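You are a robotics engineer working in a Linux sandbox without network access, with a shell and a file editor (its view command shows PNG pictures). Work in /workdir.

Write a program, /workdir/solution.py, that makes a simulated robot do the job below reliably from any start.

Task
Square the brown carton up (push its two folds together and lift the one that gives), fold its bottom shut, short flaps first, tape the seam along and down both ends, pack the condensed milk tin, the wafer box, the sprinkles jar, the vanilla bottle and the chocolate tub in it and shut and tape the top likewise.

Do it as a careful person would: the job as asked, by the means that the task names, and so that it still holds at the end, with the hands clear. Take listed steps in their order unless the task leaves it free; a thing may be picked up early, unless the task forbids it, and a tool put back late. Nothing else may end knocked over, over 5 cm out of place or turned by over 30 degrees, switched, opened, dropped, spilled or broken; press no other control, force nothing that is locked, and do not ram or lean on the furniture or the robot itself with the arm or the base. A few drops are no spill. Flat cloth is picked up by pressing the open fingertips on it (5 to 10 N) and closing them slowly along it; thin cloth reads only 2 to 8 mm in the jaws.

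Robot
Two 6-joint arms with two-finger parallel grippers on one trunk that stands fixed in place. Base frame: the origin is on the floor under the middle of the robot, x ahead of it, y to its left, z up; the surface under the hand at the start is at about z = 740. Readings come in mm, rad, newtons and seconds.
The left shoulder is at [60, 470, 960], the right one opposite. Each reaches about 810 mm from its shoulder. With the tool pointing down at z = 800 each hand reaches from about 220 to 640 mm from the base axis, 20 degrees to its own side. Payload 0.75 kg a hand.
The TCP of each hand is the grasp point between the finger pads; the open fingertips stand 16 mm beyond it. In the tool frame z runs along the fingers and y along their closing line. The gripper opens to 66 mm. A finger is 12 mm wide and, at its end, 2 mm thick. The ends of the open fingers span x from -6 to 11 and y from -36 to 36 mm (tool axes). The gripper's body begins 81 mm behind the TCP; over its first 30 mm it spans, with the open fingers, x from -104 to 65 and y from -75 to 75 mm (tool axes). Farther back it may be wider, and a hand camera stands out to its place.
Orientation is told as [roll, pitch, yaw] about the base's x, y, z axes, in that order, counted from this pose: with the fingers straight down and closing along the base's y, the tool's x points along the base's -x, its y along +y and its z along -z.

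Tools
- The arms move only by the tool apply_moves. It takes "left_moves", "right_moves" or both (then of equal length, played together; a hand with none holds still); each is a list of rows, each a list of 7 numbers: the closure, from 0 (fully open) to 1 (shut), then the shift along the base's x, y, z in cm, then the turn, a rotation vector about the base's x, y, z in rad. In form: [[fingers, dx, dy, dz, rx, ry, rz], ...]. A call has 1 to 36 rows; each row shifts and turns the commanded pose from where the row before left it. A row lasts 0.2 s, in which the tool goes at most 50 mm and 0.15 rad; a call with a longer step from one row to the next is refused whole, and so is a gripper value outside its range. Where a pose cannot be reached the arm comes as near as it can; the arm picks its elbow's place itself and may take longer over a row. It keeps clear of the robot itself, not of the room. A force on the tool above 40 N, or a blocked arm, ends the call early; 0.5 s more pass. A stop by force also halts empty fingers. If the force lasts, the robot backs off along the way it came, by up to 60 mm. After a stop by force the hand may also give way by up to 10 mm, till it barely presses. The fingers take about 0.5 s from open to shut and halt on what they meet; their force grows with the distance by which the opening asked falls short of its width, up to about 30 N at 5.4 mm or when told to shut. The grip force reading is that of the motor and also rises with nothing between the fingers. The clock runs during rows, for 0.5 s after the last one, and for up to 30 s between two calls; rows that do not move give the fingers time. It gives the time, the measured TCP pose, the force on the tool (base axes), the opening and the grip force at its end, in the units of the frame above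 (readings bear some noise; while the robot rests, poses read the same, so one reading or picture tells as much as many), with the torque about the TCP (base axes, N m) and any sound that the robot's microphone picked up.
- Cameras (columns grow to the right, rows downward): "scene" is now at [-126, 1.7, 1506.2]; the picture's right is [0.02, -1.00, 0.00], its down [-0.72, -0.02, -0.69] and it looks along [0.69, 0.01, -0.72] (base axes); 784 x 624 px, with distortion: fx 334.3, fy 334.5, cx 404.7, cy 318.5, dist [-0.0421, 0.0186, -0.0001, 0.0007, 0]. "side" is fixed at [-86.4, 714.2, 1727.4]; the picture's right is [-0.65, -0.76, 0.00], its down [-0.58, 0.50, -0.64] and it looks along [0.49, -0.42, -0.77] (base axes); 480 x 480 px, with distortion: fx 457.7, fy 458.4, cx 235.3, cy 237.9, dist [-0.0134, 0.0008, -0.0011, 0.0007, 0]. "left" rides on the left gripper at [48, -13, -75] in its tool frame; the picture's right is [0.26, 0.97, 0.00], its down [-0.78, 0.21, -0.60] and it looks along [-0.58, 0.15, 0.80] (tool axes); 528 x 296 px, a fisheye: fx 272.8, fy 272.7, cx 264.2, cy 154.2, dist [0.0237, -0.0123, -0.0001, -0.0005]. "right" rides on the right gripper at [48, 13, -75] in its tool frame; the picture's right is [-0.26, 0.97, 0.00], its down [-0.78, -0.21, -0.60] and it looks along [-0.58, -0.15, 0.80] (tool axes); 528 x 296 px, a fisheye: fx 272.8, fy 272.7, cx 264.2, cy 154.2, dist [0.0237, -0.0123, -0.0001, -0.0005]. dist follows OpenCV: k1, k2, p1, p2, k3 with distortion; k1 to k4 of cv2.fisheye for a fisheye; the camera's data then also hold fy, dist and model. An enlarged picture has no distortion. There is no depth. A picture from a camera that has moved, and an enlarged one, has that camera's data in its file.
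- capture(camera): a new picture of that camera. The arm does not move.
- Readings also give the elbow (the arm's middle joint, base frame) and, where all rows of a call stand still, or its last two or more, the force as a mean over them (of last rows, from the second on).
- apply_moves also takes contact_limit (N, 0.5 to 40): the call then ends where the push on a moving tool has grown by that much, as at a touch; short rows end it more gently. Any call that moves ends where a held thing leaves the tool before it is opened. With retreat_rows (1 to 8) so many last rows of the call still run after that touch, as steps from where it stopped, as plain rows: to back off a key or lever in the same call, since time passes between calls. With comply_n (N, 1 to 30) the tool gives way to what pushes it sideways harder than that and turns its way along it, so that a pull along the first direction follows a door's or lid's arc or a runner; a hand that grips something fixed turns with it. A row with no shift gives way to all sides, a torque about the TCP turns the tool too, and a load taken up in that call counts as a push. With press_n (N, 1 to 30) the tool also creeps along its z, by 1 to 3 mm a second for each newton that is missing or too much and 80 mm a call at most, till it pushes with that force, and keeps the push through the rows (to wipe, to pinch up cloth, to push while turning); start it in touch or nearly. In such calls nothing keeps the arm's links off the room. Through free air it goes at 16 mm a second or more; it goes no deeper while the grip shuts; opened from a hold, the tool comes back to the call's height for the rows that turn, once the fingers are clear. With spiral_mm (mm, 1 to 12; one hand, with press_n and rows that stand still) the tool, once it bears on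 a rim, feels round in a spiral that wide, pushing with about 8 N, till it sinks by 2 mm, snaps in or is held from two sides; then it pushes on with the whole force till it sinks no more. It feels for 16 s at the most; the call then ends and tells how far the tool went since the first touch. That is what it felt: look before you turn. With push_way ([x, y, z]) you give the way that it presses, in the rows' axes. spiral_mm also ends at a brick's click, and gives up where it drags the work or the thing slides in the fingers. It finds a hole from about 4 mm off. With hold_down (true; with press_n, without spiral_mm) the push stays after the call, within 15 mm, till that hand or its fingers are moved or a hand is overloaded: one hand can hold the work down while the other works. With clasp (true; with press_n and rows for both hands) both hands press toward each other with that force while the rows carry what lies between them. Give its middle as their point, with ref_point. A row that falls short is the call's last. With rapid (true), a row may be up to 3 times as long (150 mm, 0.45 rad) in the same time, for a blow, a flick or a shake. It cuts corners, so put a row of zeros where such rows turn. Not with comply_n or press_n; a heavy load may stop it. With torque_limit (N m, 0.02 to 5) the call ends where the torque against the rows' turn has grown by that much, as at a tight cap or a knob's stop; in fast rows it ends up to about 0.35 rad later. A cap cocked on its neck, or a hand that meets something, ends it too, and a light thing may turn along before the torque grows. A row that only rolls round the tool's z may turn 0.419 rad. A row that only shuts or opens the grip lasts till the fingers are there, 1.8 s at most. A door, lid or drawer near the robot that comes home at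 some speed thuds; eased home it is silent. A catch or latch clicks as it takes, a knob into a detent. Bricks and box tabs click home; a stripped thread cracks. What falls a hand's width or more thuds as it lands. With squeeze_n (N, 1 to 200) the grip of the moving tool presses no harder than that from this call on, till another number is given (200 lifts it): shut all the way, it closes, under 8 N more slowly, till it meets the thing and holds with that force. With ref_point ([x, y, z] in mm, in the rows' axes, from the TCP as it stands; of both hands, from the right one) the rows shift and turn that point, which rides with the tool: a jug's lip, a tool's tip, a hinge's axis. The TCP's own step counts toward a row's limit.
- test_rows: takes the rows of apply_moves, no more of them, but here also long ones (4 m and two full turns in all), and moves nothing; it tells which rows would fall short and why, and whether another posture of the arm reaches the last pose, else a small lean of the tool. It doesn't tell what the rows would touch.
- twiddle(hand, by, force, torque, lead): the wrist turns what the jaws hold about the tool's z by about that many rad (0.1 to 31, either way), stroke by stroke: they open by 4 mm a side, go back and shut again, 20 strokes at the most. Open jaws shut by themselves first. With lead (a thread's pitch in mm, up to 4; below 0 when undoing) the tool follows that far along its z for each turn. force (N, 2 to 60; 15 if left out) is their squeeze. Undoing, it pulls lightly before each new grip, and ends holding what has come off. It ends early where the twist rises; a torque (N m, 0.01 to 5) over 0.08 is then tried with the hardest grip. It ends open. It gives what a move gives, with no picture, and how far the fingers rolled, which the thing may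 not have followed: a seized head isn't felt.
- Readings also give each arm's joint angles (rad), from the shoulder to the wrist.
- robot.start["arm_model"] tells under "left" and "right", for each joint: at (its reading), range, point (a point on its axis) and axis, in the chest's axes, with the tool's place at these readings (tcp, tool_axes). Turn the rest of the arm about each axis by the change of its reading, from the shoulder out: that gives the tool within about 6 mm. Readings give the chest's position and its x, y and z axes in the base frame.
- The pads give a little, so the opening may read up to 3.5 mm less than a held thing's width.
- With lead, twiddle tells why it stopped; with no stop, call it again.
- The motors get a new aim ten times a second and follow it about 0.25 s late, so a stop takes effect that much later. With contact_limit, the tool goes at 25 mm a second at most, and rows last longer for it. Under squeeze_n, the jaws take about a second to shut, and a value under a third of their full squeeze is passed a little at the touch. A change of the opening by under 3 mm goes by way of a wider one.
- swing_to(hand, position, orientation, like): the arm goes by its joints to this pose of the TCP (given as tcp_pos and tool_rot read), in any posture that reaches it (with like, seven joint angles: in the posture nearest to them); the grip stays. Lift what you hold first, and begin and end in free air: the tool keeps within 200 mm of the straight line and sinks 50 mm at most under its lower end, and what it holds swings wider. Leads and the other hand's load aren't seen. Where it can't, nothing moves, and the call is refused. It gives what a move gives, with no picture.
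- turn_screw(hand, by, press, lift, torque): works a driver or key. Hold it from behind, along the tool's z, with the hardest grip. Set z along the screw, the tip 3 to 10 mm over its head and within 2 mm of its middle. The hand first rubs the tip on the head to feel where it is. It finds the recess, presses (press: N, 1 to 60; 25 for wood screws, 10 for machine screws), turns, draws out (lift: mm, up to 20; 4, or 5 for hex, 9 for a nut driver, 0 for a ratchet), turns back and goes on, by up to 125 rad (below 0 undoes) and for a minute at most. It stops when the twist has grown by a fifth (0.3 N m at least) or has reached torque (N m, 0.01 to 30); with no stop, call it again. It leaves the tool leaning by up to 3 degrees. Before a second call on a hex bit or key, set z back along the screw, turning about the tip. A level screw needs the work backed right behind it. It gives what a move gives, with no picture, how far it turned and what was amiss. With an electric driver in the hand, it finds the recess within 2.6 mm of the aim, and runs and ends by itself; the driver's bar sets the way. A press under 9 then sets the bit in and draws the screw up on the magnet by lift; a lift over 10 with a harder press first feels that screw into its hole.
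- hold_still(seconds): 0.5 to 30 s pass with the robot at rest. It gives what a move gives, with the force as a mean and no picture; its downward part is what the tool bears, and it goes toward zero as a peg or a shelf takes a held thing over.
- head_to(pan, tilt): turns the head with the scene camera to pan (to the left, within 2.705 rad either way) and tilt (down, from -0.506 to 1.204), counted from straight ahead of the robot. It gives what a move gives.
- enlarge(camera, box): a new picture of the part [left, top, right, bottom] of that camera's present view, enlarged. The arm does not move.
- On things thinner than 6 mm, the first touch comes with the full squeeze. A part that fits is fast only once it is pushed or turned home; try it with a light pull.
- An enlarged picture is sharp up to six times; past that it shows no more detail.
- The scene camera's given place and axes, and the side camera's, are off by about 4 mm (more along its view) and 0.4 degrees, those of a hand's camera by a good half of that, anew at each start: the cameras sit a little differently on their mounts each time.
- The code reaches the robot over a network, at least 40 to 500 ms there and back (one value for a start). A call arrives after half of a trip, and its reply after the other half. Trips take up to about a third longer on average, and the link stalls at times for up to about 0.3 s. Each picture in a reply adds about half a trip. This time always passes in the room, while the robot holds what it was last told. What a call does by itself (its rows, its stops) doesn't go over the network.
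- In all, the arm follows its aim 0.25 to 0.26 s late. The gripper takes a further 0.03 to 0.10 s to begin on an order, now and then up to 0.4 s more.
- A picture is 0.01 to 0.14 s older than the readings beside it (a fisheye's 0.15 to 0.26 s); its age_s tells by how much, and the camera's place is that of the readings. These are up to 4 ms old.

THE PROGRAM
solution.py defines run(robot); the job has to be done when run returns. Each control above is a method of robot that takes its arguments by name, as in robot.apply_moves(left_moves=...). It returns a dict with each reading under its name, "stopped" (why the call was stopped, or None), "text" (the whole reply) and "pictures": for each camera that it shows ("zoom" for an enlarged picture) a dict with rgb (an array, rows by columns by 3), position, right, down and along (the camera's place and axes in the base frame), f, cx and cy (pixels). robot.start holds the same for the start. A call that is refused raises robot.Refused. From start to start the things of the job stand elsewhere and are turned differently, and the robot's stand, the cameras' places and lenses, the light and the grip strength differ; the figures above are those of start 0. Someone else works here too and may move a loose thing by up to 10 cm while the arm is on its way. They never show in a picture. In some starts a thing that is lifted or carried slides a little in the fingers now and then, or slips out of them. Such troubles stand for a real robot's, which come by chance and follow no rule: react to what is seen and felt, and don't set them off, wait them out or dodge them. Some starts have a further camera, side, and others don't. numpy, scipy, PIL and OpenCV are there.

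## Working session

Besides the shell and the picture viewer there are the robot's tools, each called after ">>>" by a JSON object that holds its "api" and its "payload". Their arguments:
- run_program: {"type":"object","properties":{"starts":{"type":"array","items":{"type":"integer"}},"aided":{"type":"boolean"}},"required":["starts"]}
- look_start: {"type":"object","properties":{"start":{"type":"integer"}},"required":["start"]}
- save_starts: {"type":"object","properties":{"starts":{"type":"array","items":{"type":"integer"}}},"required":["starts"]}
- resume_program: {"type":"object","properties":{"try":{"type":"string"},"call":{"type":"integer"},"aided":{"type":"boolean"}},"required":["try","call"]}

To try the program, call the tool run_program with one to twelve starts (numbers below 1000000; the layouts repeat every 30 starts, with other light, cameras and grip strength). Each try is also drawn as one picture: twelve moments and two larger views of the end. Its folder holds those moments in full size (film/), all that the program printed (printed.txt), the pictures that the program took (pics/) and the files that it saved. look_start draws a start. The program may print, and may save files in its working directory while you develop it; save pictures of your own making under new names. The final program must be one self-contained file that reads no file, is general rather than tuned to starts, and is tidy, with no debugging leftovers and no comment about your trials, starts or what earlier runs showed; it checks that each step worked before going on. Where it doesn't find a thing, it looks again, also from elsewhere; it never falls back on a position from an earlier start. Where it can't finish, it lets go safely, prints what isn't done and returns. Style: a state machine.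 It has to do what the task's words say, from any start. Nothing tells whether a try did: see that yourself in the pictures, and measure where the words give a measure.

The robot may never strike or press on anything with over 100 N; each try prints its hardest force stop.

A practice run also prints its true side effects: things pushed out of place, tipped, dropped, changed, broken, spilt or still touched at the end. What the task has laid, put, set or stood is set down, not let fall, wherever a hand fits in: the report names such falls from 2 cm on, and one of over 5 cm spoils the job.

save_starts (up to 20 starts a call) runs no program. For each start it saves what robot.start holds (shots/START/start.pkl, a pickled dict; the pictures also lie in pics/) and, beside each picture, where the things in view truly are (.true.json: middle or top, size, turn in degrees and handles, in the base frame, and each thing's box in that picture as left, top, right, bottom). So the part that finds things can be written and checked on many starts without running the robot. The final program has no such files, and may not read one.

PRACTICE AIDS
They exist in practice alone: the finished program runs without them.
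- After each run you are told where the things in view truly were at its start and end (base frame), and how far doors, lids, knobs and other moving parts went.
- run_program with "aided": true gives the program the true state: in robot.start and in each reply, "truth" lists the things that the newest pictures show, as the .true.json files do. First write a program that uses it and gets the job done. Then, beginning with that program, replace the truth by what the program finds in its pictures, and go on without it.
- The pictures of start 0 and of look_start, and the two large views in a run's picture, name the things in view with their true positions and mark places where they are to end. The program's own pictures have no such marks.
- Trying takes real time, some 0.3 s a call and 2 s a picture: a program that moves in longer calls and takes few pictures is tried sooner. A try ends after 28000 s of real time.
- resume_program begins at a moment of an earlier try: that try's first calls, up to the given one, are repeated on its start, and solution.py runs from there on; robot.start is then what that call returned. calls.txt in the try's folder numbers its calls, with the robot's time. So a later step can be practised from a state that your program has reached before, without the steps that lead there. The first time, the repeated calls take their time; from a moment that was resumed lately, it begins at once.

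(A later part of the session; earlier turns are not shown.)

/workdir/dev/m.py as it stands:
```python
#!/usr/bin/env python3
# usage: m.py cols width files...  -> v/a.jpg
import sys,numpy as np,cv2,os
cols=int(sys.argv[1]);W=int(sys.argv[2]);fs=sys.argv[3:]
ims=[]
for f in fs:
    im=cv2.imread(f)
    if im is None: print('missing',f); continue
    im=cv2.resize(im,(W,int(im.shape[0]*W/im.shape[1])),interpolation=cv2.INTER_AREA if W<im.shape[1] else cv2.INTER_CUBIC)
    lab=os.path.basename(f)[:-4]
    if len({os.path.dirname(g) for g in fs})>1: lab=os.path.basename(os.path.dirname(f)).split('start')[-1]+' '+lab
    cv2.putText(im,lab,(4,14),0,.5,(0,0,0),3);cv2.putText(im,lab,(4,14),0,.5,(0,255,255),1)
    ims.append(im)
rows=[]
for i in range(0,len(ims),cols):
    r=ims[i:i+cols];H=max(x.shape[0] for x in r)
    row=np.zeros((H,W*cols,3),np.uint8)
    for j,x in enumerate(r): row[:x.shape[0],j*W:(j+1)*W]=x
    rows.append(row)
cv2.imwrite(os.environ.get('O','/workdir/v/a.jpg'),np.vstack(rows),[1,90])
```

>>> {"api": "run_program", "payload": {"starts": [1,4,9,18,21,23,29], "aided": true}}

```text
start 1: the program ran to its end; ended at 1137 s after 516 calls; force stops 0; side effects: none; picture: runs/071_start1/film.png
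truly, at the start (base frame, mm): brown carton middle [422.0, -45.0, 742.0], turned -80.0 degrees; condensed milk tin middle [437.0, 136.0, 773.0], turned -3.0 degrees; brown carton inside top [373.0, -54.0, 818.0], turned -80.0 degrees; wafer box middle [653.0, 193.0, 780.0], turned -96.0 degrees; sprinkles jar middle [348.0, 119.0, 777.0], turned 158.0 degrees; vanilla bottle middle [570.0, 190.0, 781.0], turned 19.0 degrees; chocolate tub middle [590.0, 112.0, 767.0], turned -88.0 degrees; brown carton left bottom flap middle [329.0, -37.0, 748.0], turned to 0.0 degrees (shut 90.0, open 0.0); brown carton front bottom flap middle [330.0, -62.0, 742.0], turned to 0.0 degrees (shut 90.0, open 0.0); brown carton back bottom flap middle [356.0, -209.0, 751.0], turned to 0.0 degrees (shut 90.0, open 0.0); brown carton left wall middle [417.0, -20.0, 748.0], turned to 2.0 degrees (shut 90.0, open 0.0); brown carton back wall middle [449.0, -193.0, 751.0], turned to 178.0 degrees (shut 90.0, open 0.0); brown carton right bottom flap middle [365.0, -233.0, 744.0], turned to -0.0 degrees (shut 90.0, open 0.0); brown carton right wall middle [453.0, -218.0, 744.0], turned to 2.0 degrees (shut 90.0, open 0.0); brown carton left top flap middle [506.0, -4.0, 748.0], turned to 0.0 degrees (shut 90.0, open 0.0); brown carton front top flap middle [514.0, -28.0, 742.0], turned to 0.0 degrees (shut 90.0, open 0.0)
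truly, at the end (base frame, mm): brown carton middle [460.0, -107.0, 797.0], turned -45.0 degrees; condensed milk tin middle [355.0, -173.0, 780.0], turned 179.0 degrees; brown carton inside top [406.0, -162.0, 748.0], turned -45.0 degrees; wafer box middle [414.0, -220.0, 787.0], turned -129.0 degrees; sprinkles jar middle [464.0, -164.0, 785.0], turned 163.0 degrees; vanilla bottle middle [357.0, -115.0, 788.0], turned 65.0 degrees; chocolate tub middle [403.0, -122.0, 774.0], turned -134.0 degrees; push pop tube middle [369.0, -622.0, 777.0], turned -90.0 degrees; push pop lid middle [361.0, -536.0, 749.0], turned -90.0 degrees; avocado cube middle [382.0, 364.0, 756.0], turned -96.0 degrees; avocado wedge middle [382.0, 306.0, 756.0], turned -84.0 degrees; blue tasting dish middle [382.0, 335.0, 744.0], turned -90.0 degrees; plunger middle [380.0, -740.0, 780.0], turned -90.0 degrees; push pop tube middle [451.0, -622.0, 777.0], turned -90.0 degrees; push pop lid middle [448.0, -536.0, 749.0], turned -90.0 degrees; crank paddle middle [510.0, 356.0, 800.0], turned 0.0 degrees
truly, parts that move: brown carton left bottom flap turns from 90 (shut) to 0 (open) degrees: 0 at the start, 0 to 95.5 on the way, 89.7 at the end; brown carton front bottom flap turns from 90 (shut) to 0 (open) degrees: 0 at the start, -3.6 to 90.3 on the way, 90 at the end; brown carton back bottom flap turns from 90 (shut) to 0 (open) degrees: 0 at the start, -9.9 to 90.3 on the way, 90 at the end; brown carton left wall turns from 90 (shut) to 0 (open) degrees: 2 at the start, 2 to 93.6 on the way, 87.4 at the end; brown carton back wall turns from 90 (shut) to 0 (open) degrees: 178 at the start, 86.4 to 178 on the way, 92.6 at the end; brown carton right bottom flap turns from 90 (shut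) to 0 (open) degrees: -0 at the start, -0 to 94.3 on the way, 89.7 at the end; brown carton right wall turns from 90 (shut) to 0 (open) degrees: 2 at the start, 2 to 93.6 on the way, 87.4 at the end; brown carton left top flap turns from 90 (shut) to 0 (open) degrees: 0 at the start, -63.9 to 103.3 on the way, 90 at the end

start 4: the program ran to its end; ended at 1004 s after 485 calls; force stops 0; side effects: none; picture: runs/071_start4/film.png
truly, at the start (base frame, mm): brown carton middle [445.0, -133.0, 742.0], turned -83.0 degrees; condensed milk tin middle [616.0, 27.0, 773.0], turned -166.0 degrees; brown carton inside top [396.0, -139.0, 818.0], turned -83.0 degrees; wafer box middle [464.0, 30.0, 780.0], turned -160.0 degrees; sprinkles jar middle [337.0, 57.0, 777.0], turned 23.0 degrees; vanilla bottle middle [476.0, 100.0, 781.0], turned -160.0 degrees; chocolate tub middle [603.0, 128.0, 767.0], turned -123.0 degrees; brown carton left bottom flap middle [353.0, -119.0, 748.0], turned to 0.0 degrees (shut 90.0, open 0.0); brown carton front bottom flap middle [352.0, -144.0, 742.0], turned to 0.0 degrees (shut 90.0, open 0.0); brown carton back bottom flap middle [371.0, -293.0, 751.0], turned to 0.0 degrees (shut 90.0, open 0.0); brown carton left wall middle [442.0, -108.0, 748.0], turned to 2.0 degrees (shut 90.0, open 0.0); avocado wedge middle [332.0, 206.0, 756.0], turned -84.0 degrees; brown carton back wall middle [464.0, -281.0, 751.0], turned to 178.0 degrees (shut 90.0, open 0.0); coil spring middle [423.0, 176.0, 762.0], turned -90.0 degrees; blue tasting dish middle [332.0, 235.0, 744.0], turned -90.0 degrees; avocado cube middle [332.0, 264.0, 756.0], turned -96.0 degrees
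truly, at the end (base frame, mm): brown carton middle [460.0, -110.0, 797.0], turned -45.0 degrees; condensed milk tin middle [354.0, -178.0, 780.0], turned 98.0 degrees; brown carton inside top [406.0, -164.0, 748.0], turned -45.0 degrees; wafer box middle [417.0, -220.0, 787.0], turned -135.0 degrees; sprinkles jar middle [459.0, -168.0, 785.0], turned 136.0 degrees; vanilla bottle middle [357.0, -119.0, 788.0], turned 4.0 degrees; chocolate tub middle [401.0, -128.0, 774.0], turned -134.0 degrees; push pop lid middle [311.0, -636.0, 749.0], turned -90.0 degrees; green tape gun middle [427.0, -493.0, 769.0], turned 4.0 degrees; yellow pudding basin middle [465.0, 410.0, 776.0], turned -90.0 degrees; avocado cube middle [332.0, 264.0, 756.0], turned -96.0 degrees; push pop lid middle [398.0, -636.0, 749.0], turned -90.0 degrees; push pop tube middle [319.0, -722.0, 777.0], turned -90.0 degrees; crank paddle middle [460.0, 256.0, 800.0], turned 0.0 degrees; push pop tube middle [401.0, -722.0, 777.0], turned -90.0 degrees; blue tasting dish middle [332.0, 235.0, 744.0], turned -90.0 degrees
truly, parts that move: brown carton left bottom flap turns from 90 (shut) to 0 (open) degrees: 0 at the start, 0 to 94.8 on the way, 89.7 at the end; brown carton front bottom flap turns from 90 (shut) to 0 (open) degrees: 0 at the start, -3.7 to 90.3 on the way, 90 at the end; brown carton back bottom flap turns from 90 (shut) to 0 (open) degrees: 0 at the start, -10.2 to 90.3 on the way, 90 at the end; brown carton left wall turns from 90 (shut) to 0 (open) degrees: 2 at the start, 2 to 93.8 on the way, 87.4 at the end; brown carton back wall turns from 90 (shut) to 0 (open) degrees: 178 at the start, 86.2 to 178 on the way, 92.6 at the end; brown carton left top flap turns from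 90 (shut) to 0 (open) degrees: 0 at the start, -61.5 to 101.2 on the way, 90 at the end; brown carton front top flap turns from 90 (shut) to 0 (open) degrees: 0 at the start, -59.5 to 90.6 on the way, 90.3 at the end; brown carton back top flap turns from 90 (shut) to 0 (open) degrees: 0 at the start, -59.5 to 90.3 on the way, 90.2 at the end

start 9: the program ran to its end; ended at 932 s after 450 calls; force stops 0; side effects: none; picture: runs/071_start9/film.png
truly, at the start (base frame, mm): brown carton middle [329.0, -107.0, 742.0], turned -65.0 degrees; condensed milk tin middle [337.0, 67.0, 773.0], turned -89.0 degrees; brown carton inside top [285.0, -128.0, 818.0], turned -65.0 degrees; wafer box middle [623.0, 146.0, 780.0], turned 142.0 degrees; sprinkles jar middle [282.0, 166.0, 777.0], turned 23.0 degrees; vanilla bottle middle [399.0, 113.0, 781.0], turned -99.0 degrees; chocolate tub middle [501.0, 75.0, 767.0], turned 143.0 degrees; coil spring middle [373.0, 226.0, 762.0], turned -90.0 degrees; lock knob middle [427.0, 226.0, 761.0], turned -90.0 degrees; brown carton left bottom flap middle [237.0, -123.0, 748.0], turned to 0.0 degrees (shut 90.0, open 0.0); brown carton left wall middle [319.0, -84.0, 748.0], turned to 2.0 degrees (shut 90.0, open 0.0); brown carton left top flap middle [400.0, -46.0, 748.0], turned to 0.0 degrees (shut 90.0, open 0.0); brown carton front bottom flap middle [245.0, -147.0, 742.0], turned to 0.0 degrees (shut 90.0, open 0.0); avocado wedge middle [282.0, 256.0, 756.0], turned -84.0 degrees; crank paddle middle [410.0, 306.0, 800.0], turned 0.0 degrees; brown carton front top flap middle [414.0, -67.0, 742.0], turned to 0.0 degrees (shut 90.0, open 0.0)
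truly, at the end (base frame, mm): brown carton middle [458.0, -106.0, 797.0], turned -45.0 degrees; condensed milk tin middle [353.0, -170.0, 780.0], turned 111.0 degrees; brown carton inside top [404.0, -160.0, 748.0], turned -45.0 degrees; wafer box middle [418.0, -213.0, 787.0], turned 46.0 degrees; sprinkles jar middle [458.0, -163.0, 785.0], turned -10.0 degrees; vanilla bottle middle [353.0, -113.0, 788.0], turned -59.0 degrees; chocolate tub middle [398.0, -123.0, 774.0], turned 173.0 degrees; push pop lid middle [261.0, -586.0, 749.0], turned -90.0 degrees; crank paddle middle [410.0, 306.0, 800.0], turned 0.0 degrees; yellow pudding basin middle [415.0, 460.0, 776.0], turned -90.0 degrees; avocado cube middle [282.0, 314.0, 756.0], turned -96.0 degrees; push pop lid middle [348.0, -586.0, 749.0], turned -90.0 degrees; push pop tube middle [269.0, -672.0, 777.0], turned -90.0 degrees; push pop tube middle [351.0, -672.0, 777.0], turned -90.0 degrees; green tape gun middle [421.0, -455.0, 769.0], turned 6.0 degrees; blue tasting dish middle [282.0, 285.0, 744.0], turned -90.0 degrees
truly, parts that move: brown carton left bottom flap turns from 90 (shut) to 0 (open) degrees: 0 at the start, 0 to 93.5 on the way, 89.7 at the end; brown carton left wall turns from 90 (shut) to 0 (open) degrees: 2 at the start, 2 to 93.8 on the way, 87.4 at the end; brown carton left top flap turns from 90 (shut) to 0 (open) degrees: 0 at the start, -60.8 to 103.2 on the way, 90 at the end; brown carton front bottom flap turns from 90 (shut) to 0 (open) degrees: 0 at the start, -3.7 to 90.3 on the way, 90 at the end; brown carton front top flap turns from 90 (shut) to 0 (open) degrees: 0 at the start, -58.9 to 90.6 on the way, 90.3 at the end; brown carton back bottom flap turns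 from 90 (shut) to 0 (open) degrees: 0 at the start, -10.7 to 90.3 on the way, 90 at the end; brown carton back top flap turns from 90 (shut) to 0 (open) degrees: 0 at the start, -60.4 to 90.3 on the way, 90.2 at the end; brown carton right top flap turns from 90 (shut) to 0 (open) degrees: -0 at the start, -58.2 to 102.8 on the way, 90 at the end

start 18: the program ran to its end; ended at 1089 s after 600 calls; force stops 0; side effects: none; picture: runs/071_start18/film.png
truly, at the start (base frame, mm): brown carton middle [442.0, -80.0, 742.0], turned -78.0 degrees; condensed milk tin middle [451.0, 136.0, 773.0], turned 98.0 degrees; brown carton inside top [394.0, -90.0, 818.0], turned -78.0 degrees; wafer box middle [593.0, 21.0, 780.0], turned 95.0 degrees; sprinkles jar middle [558.0, 134.0, 777.0], turned -91.0 degrees; vanilla bottle middle [294.0, 22.0, 781.0], turned -22.0 degrees; chocolate tub middle [594.0, 236.0, 767.0], turned 118.0 degrees; coil spring middle [423.0, 276.0, 762.0], turned -90.0 degrees; lock knob middle [477.0, 276.0, 761.0], turned -90.0 degrees; avocado wedge middle [332.0, 306.0, 756.0], turned -84.0 degrees; crank paddle middle [460.0, 356.0, 800.0], turned 0.0 degrees; blue tasting dish middle [332.0, 335.0, 744.0], turned -90.0 degrees; oak peg board middle [450.0, 328.0, 757.0], turned -90.0 degrees; avocado cube middle [332.0, 364.0, 756.0], turned -96.0 degrees; brown carton left wall middle [437.0, -56.0, 748.0], turned to 2.0 degrees (shut 90.0, open 0.0); brown carton left bottom flap middle [349.0, -74.0, 748.0], turned to 0.0 degrees (shut 90.0, open 0.0)
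truly, at the end (base frame, mm): brown carton middle [454.0, -103.0, 797.0], turned -41.0 degrees; condensed milk tin middle [353.0, -173.0, 780.0], turned -59.0 degrees; brown carton inside top [403.0, -161.0, 748.0], turned -41.0 degrees; wafer box middle [402.0, -200.0, 787.0], turned -130.0 degrees; sprinkles jar middle [461.0, -152.0, 785.0], turned -13.0 degrees; vanilla bottle middle [354.0, -117.0, 788.0], turned 25.0 degrees; chocolate tub middle [399.0, -118.0, 774.0], turned -114.0 degrees; push pop tube middle [319.0, -622.0, 777.0], turned -90.0 degrees; push pop lid middle [311.0, -536.0, 749.0], turned -90.0 degrees; avocado cube middle [332.0, 364.0, 756.0], turned -96.0 degrees; push pop tube middle [401.0, -622.0, 777.0], turned -90.0 degrees; crank paddle middle [460.0, 356.0, 800.0], turned 0.0 degrees; push pop lid middle [398.0, -536.0, 749.0], turned -90.0 degrees; avocado wedge middle [332.0, 306.0, 756.0], turned -84.0 degrees; blue tasting dish middle [332.0, 335.0, 744.0], turned -90.0 degrees; plunger middle [330.0, -740.0, 780.0], turned -90.0 degrees
truly, parts that move: brown carton left wall turns from 90 (shut) to 0 (open) degrees: 2 at the start, 2 to 94.3 on the way, 87.4 at the end; brown carton left bottom flap turns from 90 (shut) to 0 (open) degrees: 0 at the start, 0 to 90 on the way, 89.7 at the end; brown carton back bottom flap turns from 90 (shut) to 0 (open) degrees: 0 at the start, -10.1 to 90.3 on the way, 90 at the end; brown carton front bottom flap turns from 90 (shut) to 0 (open) degrees: 0 at the start, -4.6 to 90.3 on the way, 90 at the end; brown carton right bottom flap turns from 90 (shut) to 0 (open) degrees: -0 at the start, -0 to 93.6 on the way, 89.7 at the end; brown carton left top flap turns from 90 (shut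) to 0 (open) degrees: 0 at the start, -61.7 to 102.1 on the way, 90 at the end; brown carton front top flap turns from 90 (shut) to 0 (open) degrees: 0 at the start, -58.7 to 90.3 on the way, 90.3 at the end; brown carton back wall turns from 90 (shut) to 0 (open) degrees: 178 at the start, 85.7 to 178 on the way, 92.6 at the end

start 21: the program ran to its end; ended at 1161 s after 509 calls; force stops 0; side effects: none; picture: runs/071_start21/film.png
truly, at the start (base frame, mm): brown carton middle [423.0, -122.0, 742.0], turned -86.0 degrees; condensed milk tin middle [477.0, 153.0, 773.0], turned -90.0 degrees; brown carton inside top [373.0, -125.0, 818.0], turned -86.0 degrees; wafer box middle [461.0, 61.0, 780.0], turned 92.0 degrees; sprinkles jar middle [373.0, 154.0, 777.0], turned 175.0 degrees; vanilla bottle middle [226.0, 118.0, 781.0], turned -165.0 degrees; chocolate tub middle [595.0, 195.0, 767.0], turned -138.0 degrees; coil spring middle [373.0, 226.0, 762.0], turned -90.0 degrees; lock knob middle [427.0, 226.0, 761.0], turned -90.0 degrees; crank paddle middle [410.0, 306.0, 800.0], turned 0.0 degrees; oak peg board middle [400.0, 278.0, 757.0], turned -90.0 degrees; avocado wedge middle [282.0, 256.0, 756.0], turned -84.0 degrees; blue tasting dish middle [282.0, 285.0, 744.0], turned -90.0 degrees; avocado cube middle [282.0, 314.0, 756.0], turned -96.0 degrees; sieve disc middle [530.0, 310.0, 793.0], turned -90.0 degrees; brown carton left bottom flap middle [331.0, -103.0, 748.0], turned to 0.0 degrees (shut 90.0, open 0.0)
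truly, at the end (base frame, mm): brown carton middle [461.0, -118.0, 797.0], turned -47.0 degrees; condensed milk tin middle [357.0, -179.0, 780.0], turned 89.0 degrees; brown carton inside top [405.0, -170.0, 748.0], turned -47.0 degrees; wafer box middle [416.0, -229.0, 787.0], turned 43.0 degrees; sprinkles jar middle [461.0, -175.0, 785.0], turned 133.0 degrees; vanilla bottle middle [357.0, -123.0, 788.0], turned 123.0 degrees; push pop lid middle [261.0, -586.0, 749.0], turned -90.0 degrees; crank paddle middle [410.0, 306.0, 800.0], turned 0.0 degrees; yellow pudding basin middle [415.0, 460.0, 776.0], turned -90.0 degrees; push pop lid middle [348.0, -586.0, 749.0], turned -90.0 degrees; avocado cube middle [282.0, 314.0, 756.0], turned -96.0 degrees; push pop tube middle [269.0, -672.0, 777.0], turned -90.0 degrees; push pop tube middle [351.0, -672.0, 777.0], turned -90.0 degrees; green tape gun middle [421.0, -467.0, 769.0], turned 7.0 degrees; blue tasting dish middle [282.0, 285.0, 744.0], turned -90.0 degrees; avocado wedge middle [282.0, 256.0, 756.0], turned -84.0 degrees
truly, parts that move: brown carton left bottom flap turns from 90 (shut) to 0 (open) degrees: 0 at the start, 0 to 92 on the way, 89.7 at the end; brown carton front bottom flap turns from 90 (shut) to 0 (open) degrees: 0 at the start, -3.8 to 90.3 on the way, 90 at the end; brown carton back bottom flap turns from 90 (shut) to 0 (open) degrees: 0 at the start, -10 to 90.4 on the way, 90 at the end; brown carton left wall turns from 90 (shut) to 0 (open) degrees: 2 at the start, 2 to 93.1 on the way, 87.4 at the end; brown carton back wall turns from 90 (shut) to 0 (open) degrees: 178 at the start, 86.9 to 178 on the way, 92.6 at the end; brown carton left top flap turns from 90 (shut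) to 0 (open) degrees: 0 at the start, -61.4 to 102.4 on the way, 90 at the end; brown carton front top flap turns from 90 (shut) to 0 (open) degrees: 0 at the start, -60.1 to 90.6 on the way, 90.3 at the end; brown carton back top flap turns from 90 (shut) to 0 (open) degrees: 0 at the start, -62.1 to 90.3 on the way, 90.2 at the end

start 23: the program ran to its end; ended at 568 s after 293 calls; force stops 0; side effects: none; picture: runs/071_start23/film.png
truly, at the start (base frame, mm): brown carton middle [468.0, -213.0, 742.0], turned -91.0 degrees; condensed milk tin middle [301.0, 0.0, 773.0], turned 147.0 degrees; brown carton inside top [419.0, -212.0, 818.0], turned -91.0 degrees; wafer box middle [489.0, -50.0, 780.0], turned 91.0 degrees; sprinkles jar middle [418.0, -38.0, 777.0], turned 132.0 degrees; vanilla bottle middle [398.0, 63.0, 781.0], turned -62.0 degrees; chocolate tub middle [552.0, 76.0, 767.0], turned 143.0 degrees; coil spring middle [373.0, 126.0, 762.0], turned -90.0 degrees; lock knob middle [427.0, 126.0, 761.0], turned -90.0 degrees; crank paddle middle [410.0, 206.0, 800.0], turned 0.0 degrees; avocado wedge middle [282.0, 156.0, 756.0], turned -84.0 degrees; brown carton back bottom flap middle [373.0, -362.0, 751.0], turned to 0.0 degrees (shut 90.0, open 0.0); oak peg board middle [400.0, 178.0, 757.0], turned -90.0 degrees; brown carton right bottom flap middle [377.0, -387.0, 744.0], turned to -0.0 degrees (shut 90.0, open 0.0); brown carton back wall middle [467.0, -363.0, 751.0], turned to 178.0 degrees (shut 90.0, open 0.0); blue tasting dish middle [282.0, 185.0, 744.0], turned -90.0 degrees
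truly, at the end (base frame, mm): brown carton middle [350.0, -241.0, 871.0], turned -49.0 degrees; condensed milk tin middle [473.0, 60.0, 773.0], turned 147.0 degrees; brown carton inside top [407.0, -190.0, 921.0], turned -49.0 degrees; wafer box middle [557.0, -11.0, 780.0], turned 42.0 degrees; sprinkles jar middle [223.0, -154.0, 777.0], turned 132.0 degrees; vanilla bottle middle [302.0, 48.0, 781.0], turned -102.0 degrees; chocolate tub middle [552.0, 76.0, 767.0], turned 143.0 degrees; brown carton front bottom flap middle [372.0, -221.0, 950.0], turned to 52.8 degrees (shut 90.0, open 0.0); green tape gun middle [386.0, -580.0, 769.0], turned -4.0 degrees; yellow pudding basin middle [415.0, 360.0, 776.0], turned -90.0 degrees; push pop lid middle [261.0, -686.0, 749.0], turned -90.0 degrees; brown carton right bottom flap middle [453.0, -239.0, 924.0], turned to 88.8 degrees (shut 90.0, open 0.0); push pop lid middle [348.0, -686.0, 749.0], turned -90.0 degrees; crank paddle middle [410.0, 206.0, 800.0], turned 0.0 degrees; brown carton right wall middle [477.0, -269.0, 871.0], turned to 87.4 degrees (shut 90.0, open 0.0); avocado cube middle [282.0, 214.0, 756.0], turned -96.0 degrees
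truly, parts that move: brown carton back bottom flap turns from 90 (shut) to 0 (open) degrees: 0 at the start, -9.3 to 90.4 on the way, 52.8 at the end; brown carton right bottom flap turns from 90 (shut) to 0 (open) degrees: -0 at the start, -0 to 92.8 on the way, 88.8 at the end; brown carton back wall turns from 90 (shut) to 0 (open) degrees: 178 at the start, 86 to 178 on the way, 92.6 at the end; brown carton right wall turns from 90 (shut) to 0 (open) degrees: 2 at the start, 2 to 94 on the way, 87.4 at the end; brown carton back top flap turns from 90 (shut) to 0 (open) degrees: 0 at the start, -1.2 to 5.5 on the way, 0.6 at the end; brown carton right top flap turns from 90 (shut) to 0 (open) degrees: -0 at the start, -0 to 0.4 on the way, 0.4 at the end; brown carton front bottom flap turns from 90 (shut) to 0 (open) degrees: 0 at the start, -3.8 to 90.3 on the way, 52.8 at the end; brown carton left wall turns from 90 (shut) to 0 (open) degrees: 2 at the start, 2 to 94 on the way, 87.4 at the end

start 29: the program ran to its end; ended at 1011 s after 485 calls; force stops 0; side effects: none; picture: runs/071_start29/film.png
truly, at the start (base frame, mm): brown carton middle [363.0, -129.0, 742.0], turned -72.0 degrees; condensed milk tin middle [319.0, 149.0, 773.0], turned -17.0 degrees; brown carton inside top [316.0, -144.0, 818.0], turned -72.0 degrees; wafer box middle [651.0, 114.0, 780.0], turned 141.0 degrees; sprinkles jar middle [385.0, 46.0, 777.0], turned 156.0 degrees; vanilla bottle middle [535.0, -24.0, 781.0], turned 106.0 degrees; chocolate tub middle [463.0, 153.0, 767.0], turned 158.0 degrees; coil spring middle [373.0, 226.0, 762.0], turned -90.0 degrees; lock knob middle [427.0, 226.0, 761.0], turned -90.0 degrees; brown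 carton left top flap middle [441.0, -78.0, 748.0], turned to 0.0 degrees (shut 90.0, open 0.0); brown carton left wall middle [356.0, -105.0, 748.0], turned to 2.0 degrees (shut 90.0, open 0.0); avocado wedge middle [282.0, 256.0, 756.0], turned -84.0 degrees; crank paddle middle [410.0, 306.0, 800.0], turned 0.0 degrees; brown carton front top flap middle [453.0, -101.0, 742.0], turned to 0.0 degrees (shut 90.0, open 0.0); brown carton left bottom flap middle [270.0, -133.0, 748.0], turned to 0.0 degrees (shut 90.0, open 0.0); oak peg board middle [400.0, 278.0, 757.0], turned -90.0 degrees
truly, at the end (base frame, mm): brown carton middle [455.0, -115.0, 797.0], turned -47.0 degrees; condensed milk tin middle [345.0, -179.0, 780.0], turned -58.0 degrees; brown carton inside top [399.0, -167.0, 748.0], turned -47.0 degrees; wafer box middle [411.0, -221.0, 787.0], turned 38.0 degrees; sprinkles jar middle [453.0, -169.0, 785.0], turned 21.0 degrees; vanilla bottle middle [349.0, -118.0, 788.0], turned 179.0 degrees; chocolate tub middle [396.0, -131.0, 774.0], turned 75.0 degrees; crank paddle middle [410.0, 306.0, 800.0], turned 0.0 degrees; push pop lid middle [261.0, -586.0, 749.0], turned -90.0 degrees; yellow pudding basin middle [415.0, 460.0, 776.0], turned -90.0 degrees; avocado cube middle [282.0, 314.0, 756.0], turned -96.0 degrees; push pop lid middle [348.0, -586.0, 749.0], turned -90.0 degrees; push pop tube middle [269.0, -672.0, 777.0], turned -90.0 degrees; push pop tube middle [351.0, -672.0, 777.0], turned -90.0 degrees; green tape gun middle [418.0, -446.0, 769.0], turned -5.0 degrees; blue tasting dish middle [282.0, 285.0, 744.0], turned -90.0 degrees
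truly, parts that move: brown carton left top flap turns from 90 (shut) to 0 (open) degrees: 0 at the start, -61.9 to 102.4 on the way, 90 at the end; brown carton left wall turns from 90 (shut) to 0 (open) degrees: 2 at the start, 2 to 93.6 on the way, 87.4 at the end; brown carton front top flap turns from 90 (shut) to 0 (open) degrees: 0 at the start, -59.9 to 90.6 on the way, 90.3 at the end; brown carton left bottom flap turns from 90 (shut) to 0 (open) degrees: 0 at the start, 0 to 94.1 on the way, 89.7 at the end; brown carton front bottom flap turns from 90 (shut) to 0 (open) degrees: 0 at the start, -3.8 to 90.3 on the way, 90 at the end; brown carton back bottom flap turns from 90 (shut) to 0 (open) degrees: 0 at the start, -10.2 to 90.4 on the way, 90 at the end; brown carton back top flap turns from 90 (shut) to 0 (open) degrees: 0 at the start, -60.3 to 90.3 on the way, 90.2 at the end; brown carton back wall turns from 90 (shut) to 0 (open) degrees: 178 at the start, 86.4 to 178 on the way, 92.6 at the end
```

```bash
cd /workdir; dev/pr 71 'TROUBLE|FAIL|why|at_hand| hold |tape seen|anyw|finish|snap|centre|Trouble' | cut -c1-170; python3 dev/m.py 3 560 $(for s in 1 4 9 18 21 29; do ls runs/071_start$s/a*put_gun*.jpg | tail -1; done)
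```

```text
== 1
 hold 0.45 [ 2.2 -1. -5.4] 54 r0 r215 tape t318 C[411 -169 871] y-45 th87 f[90 90 90 90] gun@[3 0 2]
 r0 r3 r4 r0 r1 r0snap16 tape_seam t359 C[412 -169 871] y-45 th87 f[90 90 90 90] gun@[6 -1 1]
 tape seen 0.69 [58 56 61 61] 1.0
 at_hand 4 None [8 84 0]
 TROUBLE pack the condensed milk tin is not where it was tin[-8 -84 0]t0
 anywhere 0.37 [471.7 89. 773. ] 0.00 [ 0. 0. 780.] 0.26 [538.5 95. 767. ] 0.11 [ 439. -176. 774.]
 take left condensed milk tin 0 [0.3 0. ] why the commanded pose is now the measured one
 TROUBLE pack stopped in row 13 (left hand): the held thing left the tool; the commanded pose is now the measured tin@[-13 -36 20]t0
 anywhere 0.47 [407.4 68.7 773. ] 0.00 [ 0. 0. 780.] 0.30 [688.5 204.5 767. ] 0.12 [ 440. -176.5 774. ]
 hold 0.44 [ 2.4 -0.2 -9.2] 54 r0 r4snap51 tape t1070 C[408 -164 797] y-45 th93 f[90 90 90 90] tin[5 -1 0]t0 box[-9 -17 0]t0 bottle[5 1 0]t0 tub[5 -1 0]t0 gun@[4 0 0]
 r0 r3 r4 r0 r2snap r1snap52 tape_seam t1111 C[408 -164 797] y-45 th93 f[90 90 90 90] tin[5 -2 0]t0 box[-9 -17 0]t0 bottle[5 1 0]t0 tub[5 -1 0]t0 gun@[5 -4 -1]
 tape seen 0.65 [61 61 60 58] 1.0
55 finish t1137 C[408 -163 797] y-45 th92 f[90 90 90 90] tin[5 -2 0]t0 box[-9 -17 0]t0 bottle[5 1 0]t0 tub[5 -1 0]t0
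== 4
 hold 0.43 [ 1.8 -0.7 -8.4] 55 r0 r215 tape t324 C[408 -165 871] y-47 th87 f[90 90 90 90] gun@[4 1 0]
 r0 r3 r4 r0 r1 r0snap16 tape_seam t365 C[408 -165 871] y-47 th87 f[90 90 90 90] gun@[7 -2 -3]
 tape seen 0.65 [58 59 59 59] 1.0
 at_hand 4 None [17 97 0]
 TROUBLE pack the sprinkles jar is not where it was jar[-17 -97 0]t0
 anywhere 0.62 [275. -12.7 777.5] 0.00 [ 0. 0. 784.5] 0.19 [270.5 -12. 762. ] 0.12 [ 449. -175. 769.]
 take right sprinkles jar 10 [0.7 0.3] packed 0.17 [-3. -3.7] TROUBLE pack the sprinkles jar is not to be seen in the carton jar[178 -158 8]t0
 anywhere 0.00 [ 0. 0. 777.5] 0.50 [ 454. -171.1 784.5] 0.23 [ 531. -201.5 762. ] 0.27 [ 469. -175. 769.]
 hold 0.44 [ -2.4 -0.7 -10.6] 56 r0 r2snap48 tape t936 C[408 -166 797] y-45 th93 f[90 90 90 90] box[-3 -4 0]t0 gun@[2 1 -1]
 r0 r3 r4 r0 r2snap r0snap49 tape_seam t977 C[408 -166 797] y-45 th93 f[90 90 90 90] box[-3 -4 0]t0 gun@[4 -2 -2]
 tape seen 0.63 [63 60 61 61] 1.0
52 finish t1004 C[406 -165 797] y-44 th90 f[90 90 90 90] box[-3 -4 0]t0
== 9
 hold 0.48 [ 0. -0.2 6.7] 50 r0 r216 tape t323 C[407 -168 871] y-48 th87 f[90 90 90 90] gun@[2 0 2]
 r0 r3 r4 r0 r1 r0snap17 tape_seam t363 C[407 -168 871] y-48 th87 f[90 90 90 90] gun@[3 -4 1]
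 tape seen 0.74 [53 51 52 53] 1.0
 hold 0.47 [ 0.2 -0.7 -9.4] 55 r0 r4snap41 tape t864 C[406 -163 797] y-45 th92 f[90 90 90 90] box[6 3 0]t0 jar[5 2 0]t0 bottle[5 1 0]t0 tub[4 3 0]t0 gun@[3 0 -1]
 r0 r3 r4 r0 r2snap r1snap42 tape_seam t905 C[406 -163 797] y-45 th93 f[90 90 90 90] box[6 3 0]t0 jar[5 2 0]t0 bottle[5 1 0]t0 tub[4 3 0]t0 gun@[2 -3 -2]
 tape seen 0.71 [55 54 54 54] 1.0
45 finish t932 C[406 -162 797] y-44 th92 f[90 90 90 90] box[6 3 0]t0 jar[5 2 0]t0 bottle[5 1 0]t0 tub[4 3 0]t0
== 18
 at_hand 0 [-11 -2 0] [0 -1 0]
 at_hand 1 [-9 -2 0] [0 0 0]
 hold 0.49 [ 0.4 -1.6 10.2] 49 r0 r218 tape t327 C[413 -170 871] y-45 th87 f[90 90 90 90] gun@[1 0 3]
 r0 r2 r4 r0 r1 r0snap19 tape_seam t366 C[414 -170 871] y-46 th87 f[90 90 90 90] gun@[2 -4 3]
 tape seen 0.75 [62 61 62 61] 1.0
 hold 0.49 [ 3.5 -0.2 13.2] 48 r0 r252 tape t1020 C[406 -163 797] y-41 th93 f[90 90 90 90] tin[7 2 0]t0 box[-17 14 0]t13 jar[5 5 0]t0 bottle[4 1 0]t0 tub[3 3 0]t0 gun@[4 
 r0 r3 r4 r0 r2snap r0snap53 tape_seam t1060 C[406 -163 797] y-41 th93 f[90 85 90 90] tin[7 2 0]t0 box[-17 14 0]t12 jar[5 5 0]t0 bottle[4 1 0]t0 tub[4 3 0]t0 gun@[3 -3 4]
 why ow 3 (row 3: the arm can't take that pose from this posture; short by 34.0 mm and 0.017 rad)
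 TROUBLE put_gun_back right hand out of reach, approached as far as the arm can: row 3 (row 3: the arm can't take that pos tin[7 2 0]t0 box[-17 14 0]t12 jar[5 5 0]t0 bott
 tape seen 0.72 [64 63 62 62] 1.0
57 finish t1087 C[407 -164 797] y-42 th94 f[90 90 90 90] tin[7 2 0]t0 box[-17 14 0]t12 jar[5 5 0]t0 bottle[4 1 0]t0 tub[4 3 0]t0
== 21
 hold 0.48 [-0.4 1.2 18.3] 47 r0 r214 tape t328 C[407 -170 871] y-49 th87 f[90 90 90 90] gun@[1 1 6]
 r0 r3 r4 r0 r1 r0snap15 tape_seam t370 C[408 -170 871] y-49 th87 f[90 90 90 90] gun@[3 -1 7]
 tape seen 0.74 [53 51 51 52] 1.0
 take right vanilla bottle 10 [0. 0.3] TROUBLE pack the vanilla bottle does not go down into its place bottle@[4 5 24]t1
 why ow 1 (row 1: the arm can't take that pose from this posture; short by 0.0 mm and 0.07 rad)
 TROUBLE recover right hand out of reach, approached as far as the arm can: row 1 (row 1: the arm can't take that pos bottle@[7 -3 23]t0
 take right vanilla bottle 10 [0.3 0.3] TROUBLE pack the vanilla bottle does not go down into its place bottle@[7 6 21]t4
 why ow 1 (row 1: the arm can't take that pose from this posture; short by 0.0 mm and 0.052 rad)
 TROUBLE recover right hand out of reach, approached as far as the arm can: row 1 (row 1: the arm can't take that pos bottle@[9 -2 20]t0
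 hold 0.46 [-0.6 2.6 18.3] 47 r0 r248 tape t1087 C[408 -173 797] y-47 th92 f[90 90 90 90] tin[5 1 0]t0 box[6 2 0]t0 jar[6 2 0]t0 bottle[5 1 0]t0 tub[5 1 0]t0 gun@[-1 0 5]
 r0 r3 r4 r0 r2snap r1snap49 tape_seam t1130 C[408 -173 797] y-47 th93 f[90 90 90 90] tin[5 1 0]t0 box[6 1 0]t0 jar[6 2 0]t0 bottle[5 1 0]t0 tub[5 1 0]t0 gun@[2 0 6]
 tape seen 0.72 [56 54 54 54] 1.0
52 finish t1161 C[406 -171 797] y-46 th90 f[90 90 90 90] tin[5 1 0]t0 box[6 1 0]t0 jar[6 2 0]t0 bottle[5 1 0]t0 tub[5 1 0]t0
== 23
 gun 0.53 [-0.4 -1.9 0.3] why the commanded pose is now the measured one
 TROUBLE take_gun stopped in row 9 (right hand): the held thing left the tool; the commanded pose is now the measured gun@[-11 -17 -67]
 gun 0.55 [ 0. -1.9 0.1] why ow 2 (row 2: the arm would meet the robot's body; short by 8.0 mm and 0.0 rad)
 TROUBLE take_gun right hand out of reach, approached as far as the arm can: row 2 (row 2: the arm would meet the robo
 gun 0.55 [ 1.9 -1.1 -1.5] why ow 2 (row 2: the arm would meet the robot's body; short by 8.0 mm and 0.0 rad)
 TROUBLE take_gun right hand out of reach, approached as far as the arm can: row 2 (row 2: the arm would meet the robo
 gun 0.54 [ 0. -1.5 0.3] why ow 3 (row 3: the arm would meet the robot's body; short by 8.0 mm and 0.0 rad)
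 TROUBLE take_gun right hand out of reach, approached as far as the arm can: row 3 (row 3: the arm would meet the robo
 gun 0.53 [-0.4 -1.5 -1.8] why ow 1 (row 1: the arm would meet the robot's body; short by 3.0 mm and 0.0 rad)
 TROUBLE take_gun right hand out of reach, approached as far as the arm can: row 1 (row 1: the arm would meet the robo
== 29
 hold 0.45 [ 4. 0.6 -4.7] 53 r0 r216 tape t344 C[407 -172 871] y-47 th87 f[90 90 90 90] gun@[6 0 2]
 r0 r3 r4 r0 r1 r0snap17 tape_seam t385 C[408 -172 871] y-47 th87 f[90 90 90 90] gun@[7 -3 1]
 tape seen 0.70 [54 51 49 51] 1.0
 at_hand 13 None [-6 62 0]
 TROUBLE pack the sprinkles jar is not where it was jar[6 -62 0]t0
 anywhere 0.62 [249.3 -35.4 777.5] 0.00 [ 0. 0. 784.5] 0.21 [292.5 -38.5 762. ] 0.15 [ 439. -167. 769.]
 hold 0.45 [ 4.6 -0.7 -5. ] 54 r0 r246 tape t946 C[401 -170 797] y-47 th93 f[90 90 90 90] tin[4 3 0]t0 bottle[4 2 0]t0 gun@[4 0 1]
 r0 r3 r4 r0 r2snap r1snap47 tape_seam t987 C[402 -170 798] y-47 th93 f[90 92 90 90] tin[4 3 0]t0 gun@[6 -3 0]
 tape seen 0.67 [51 50 48 49] 1.0
50 finish t1011 C[402 -170 797] y-47 th93 f[90 90 90 90] tin[4 3 0]t0
```

View /workdir/v/a.jpg

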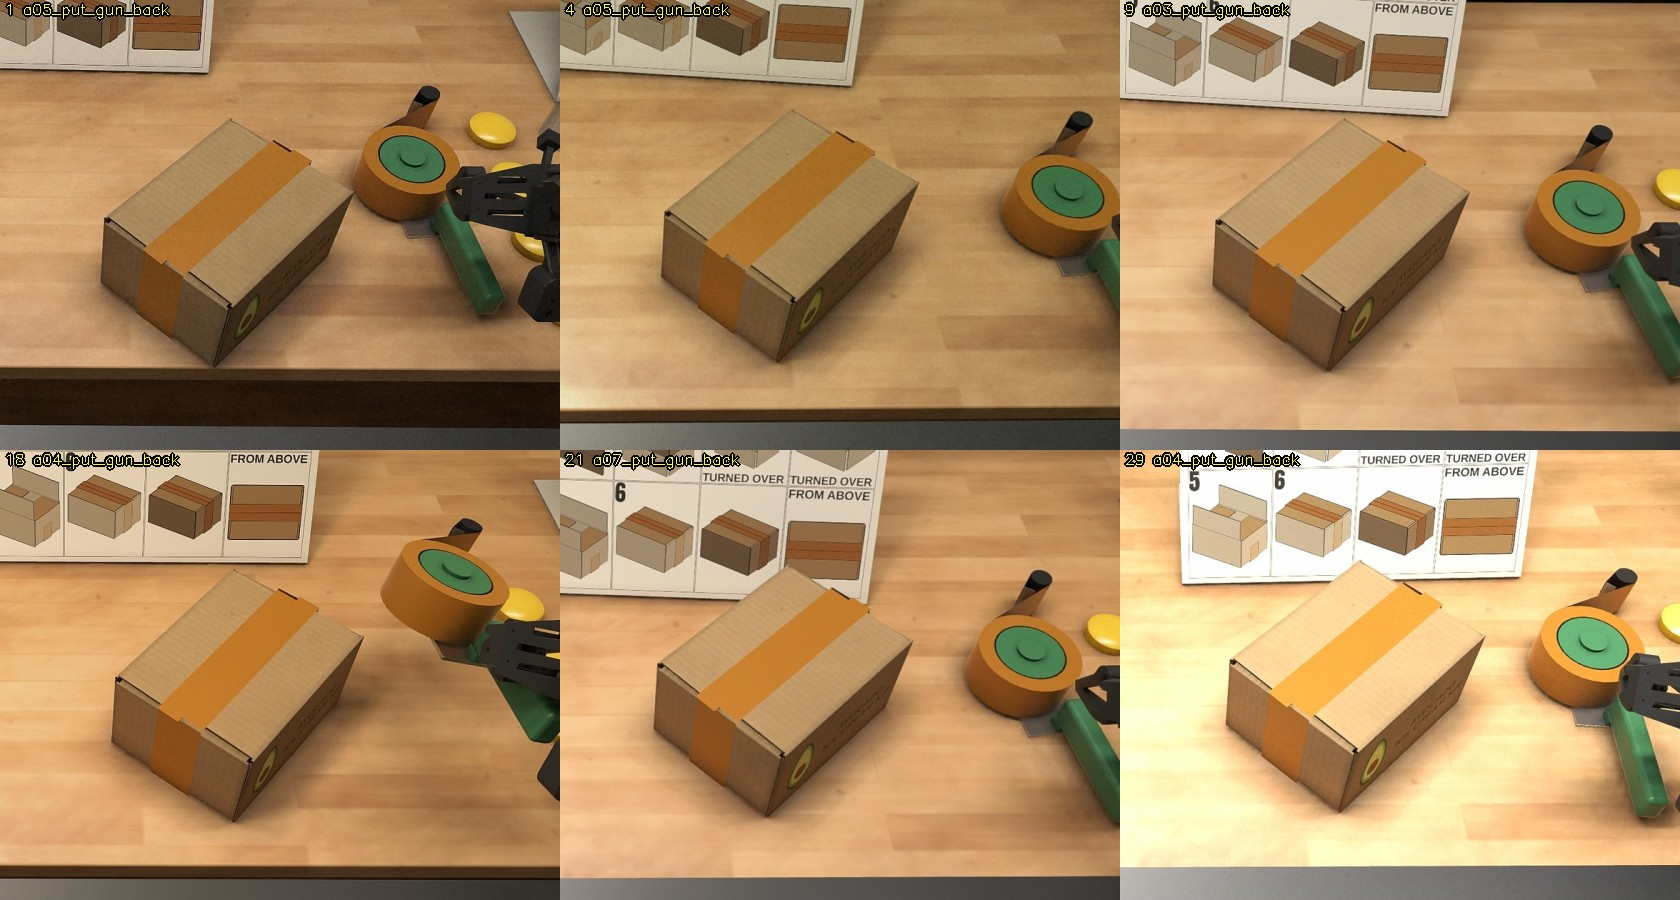

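```bash
cd /workdir; python3 dev/m.py 3 560 $(for s in 1 4 9 18 21 29; do ls runs/071_start$s/a*_tape.jpg | tail -1; done)
```

```text
(no output)
```

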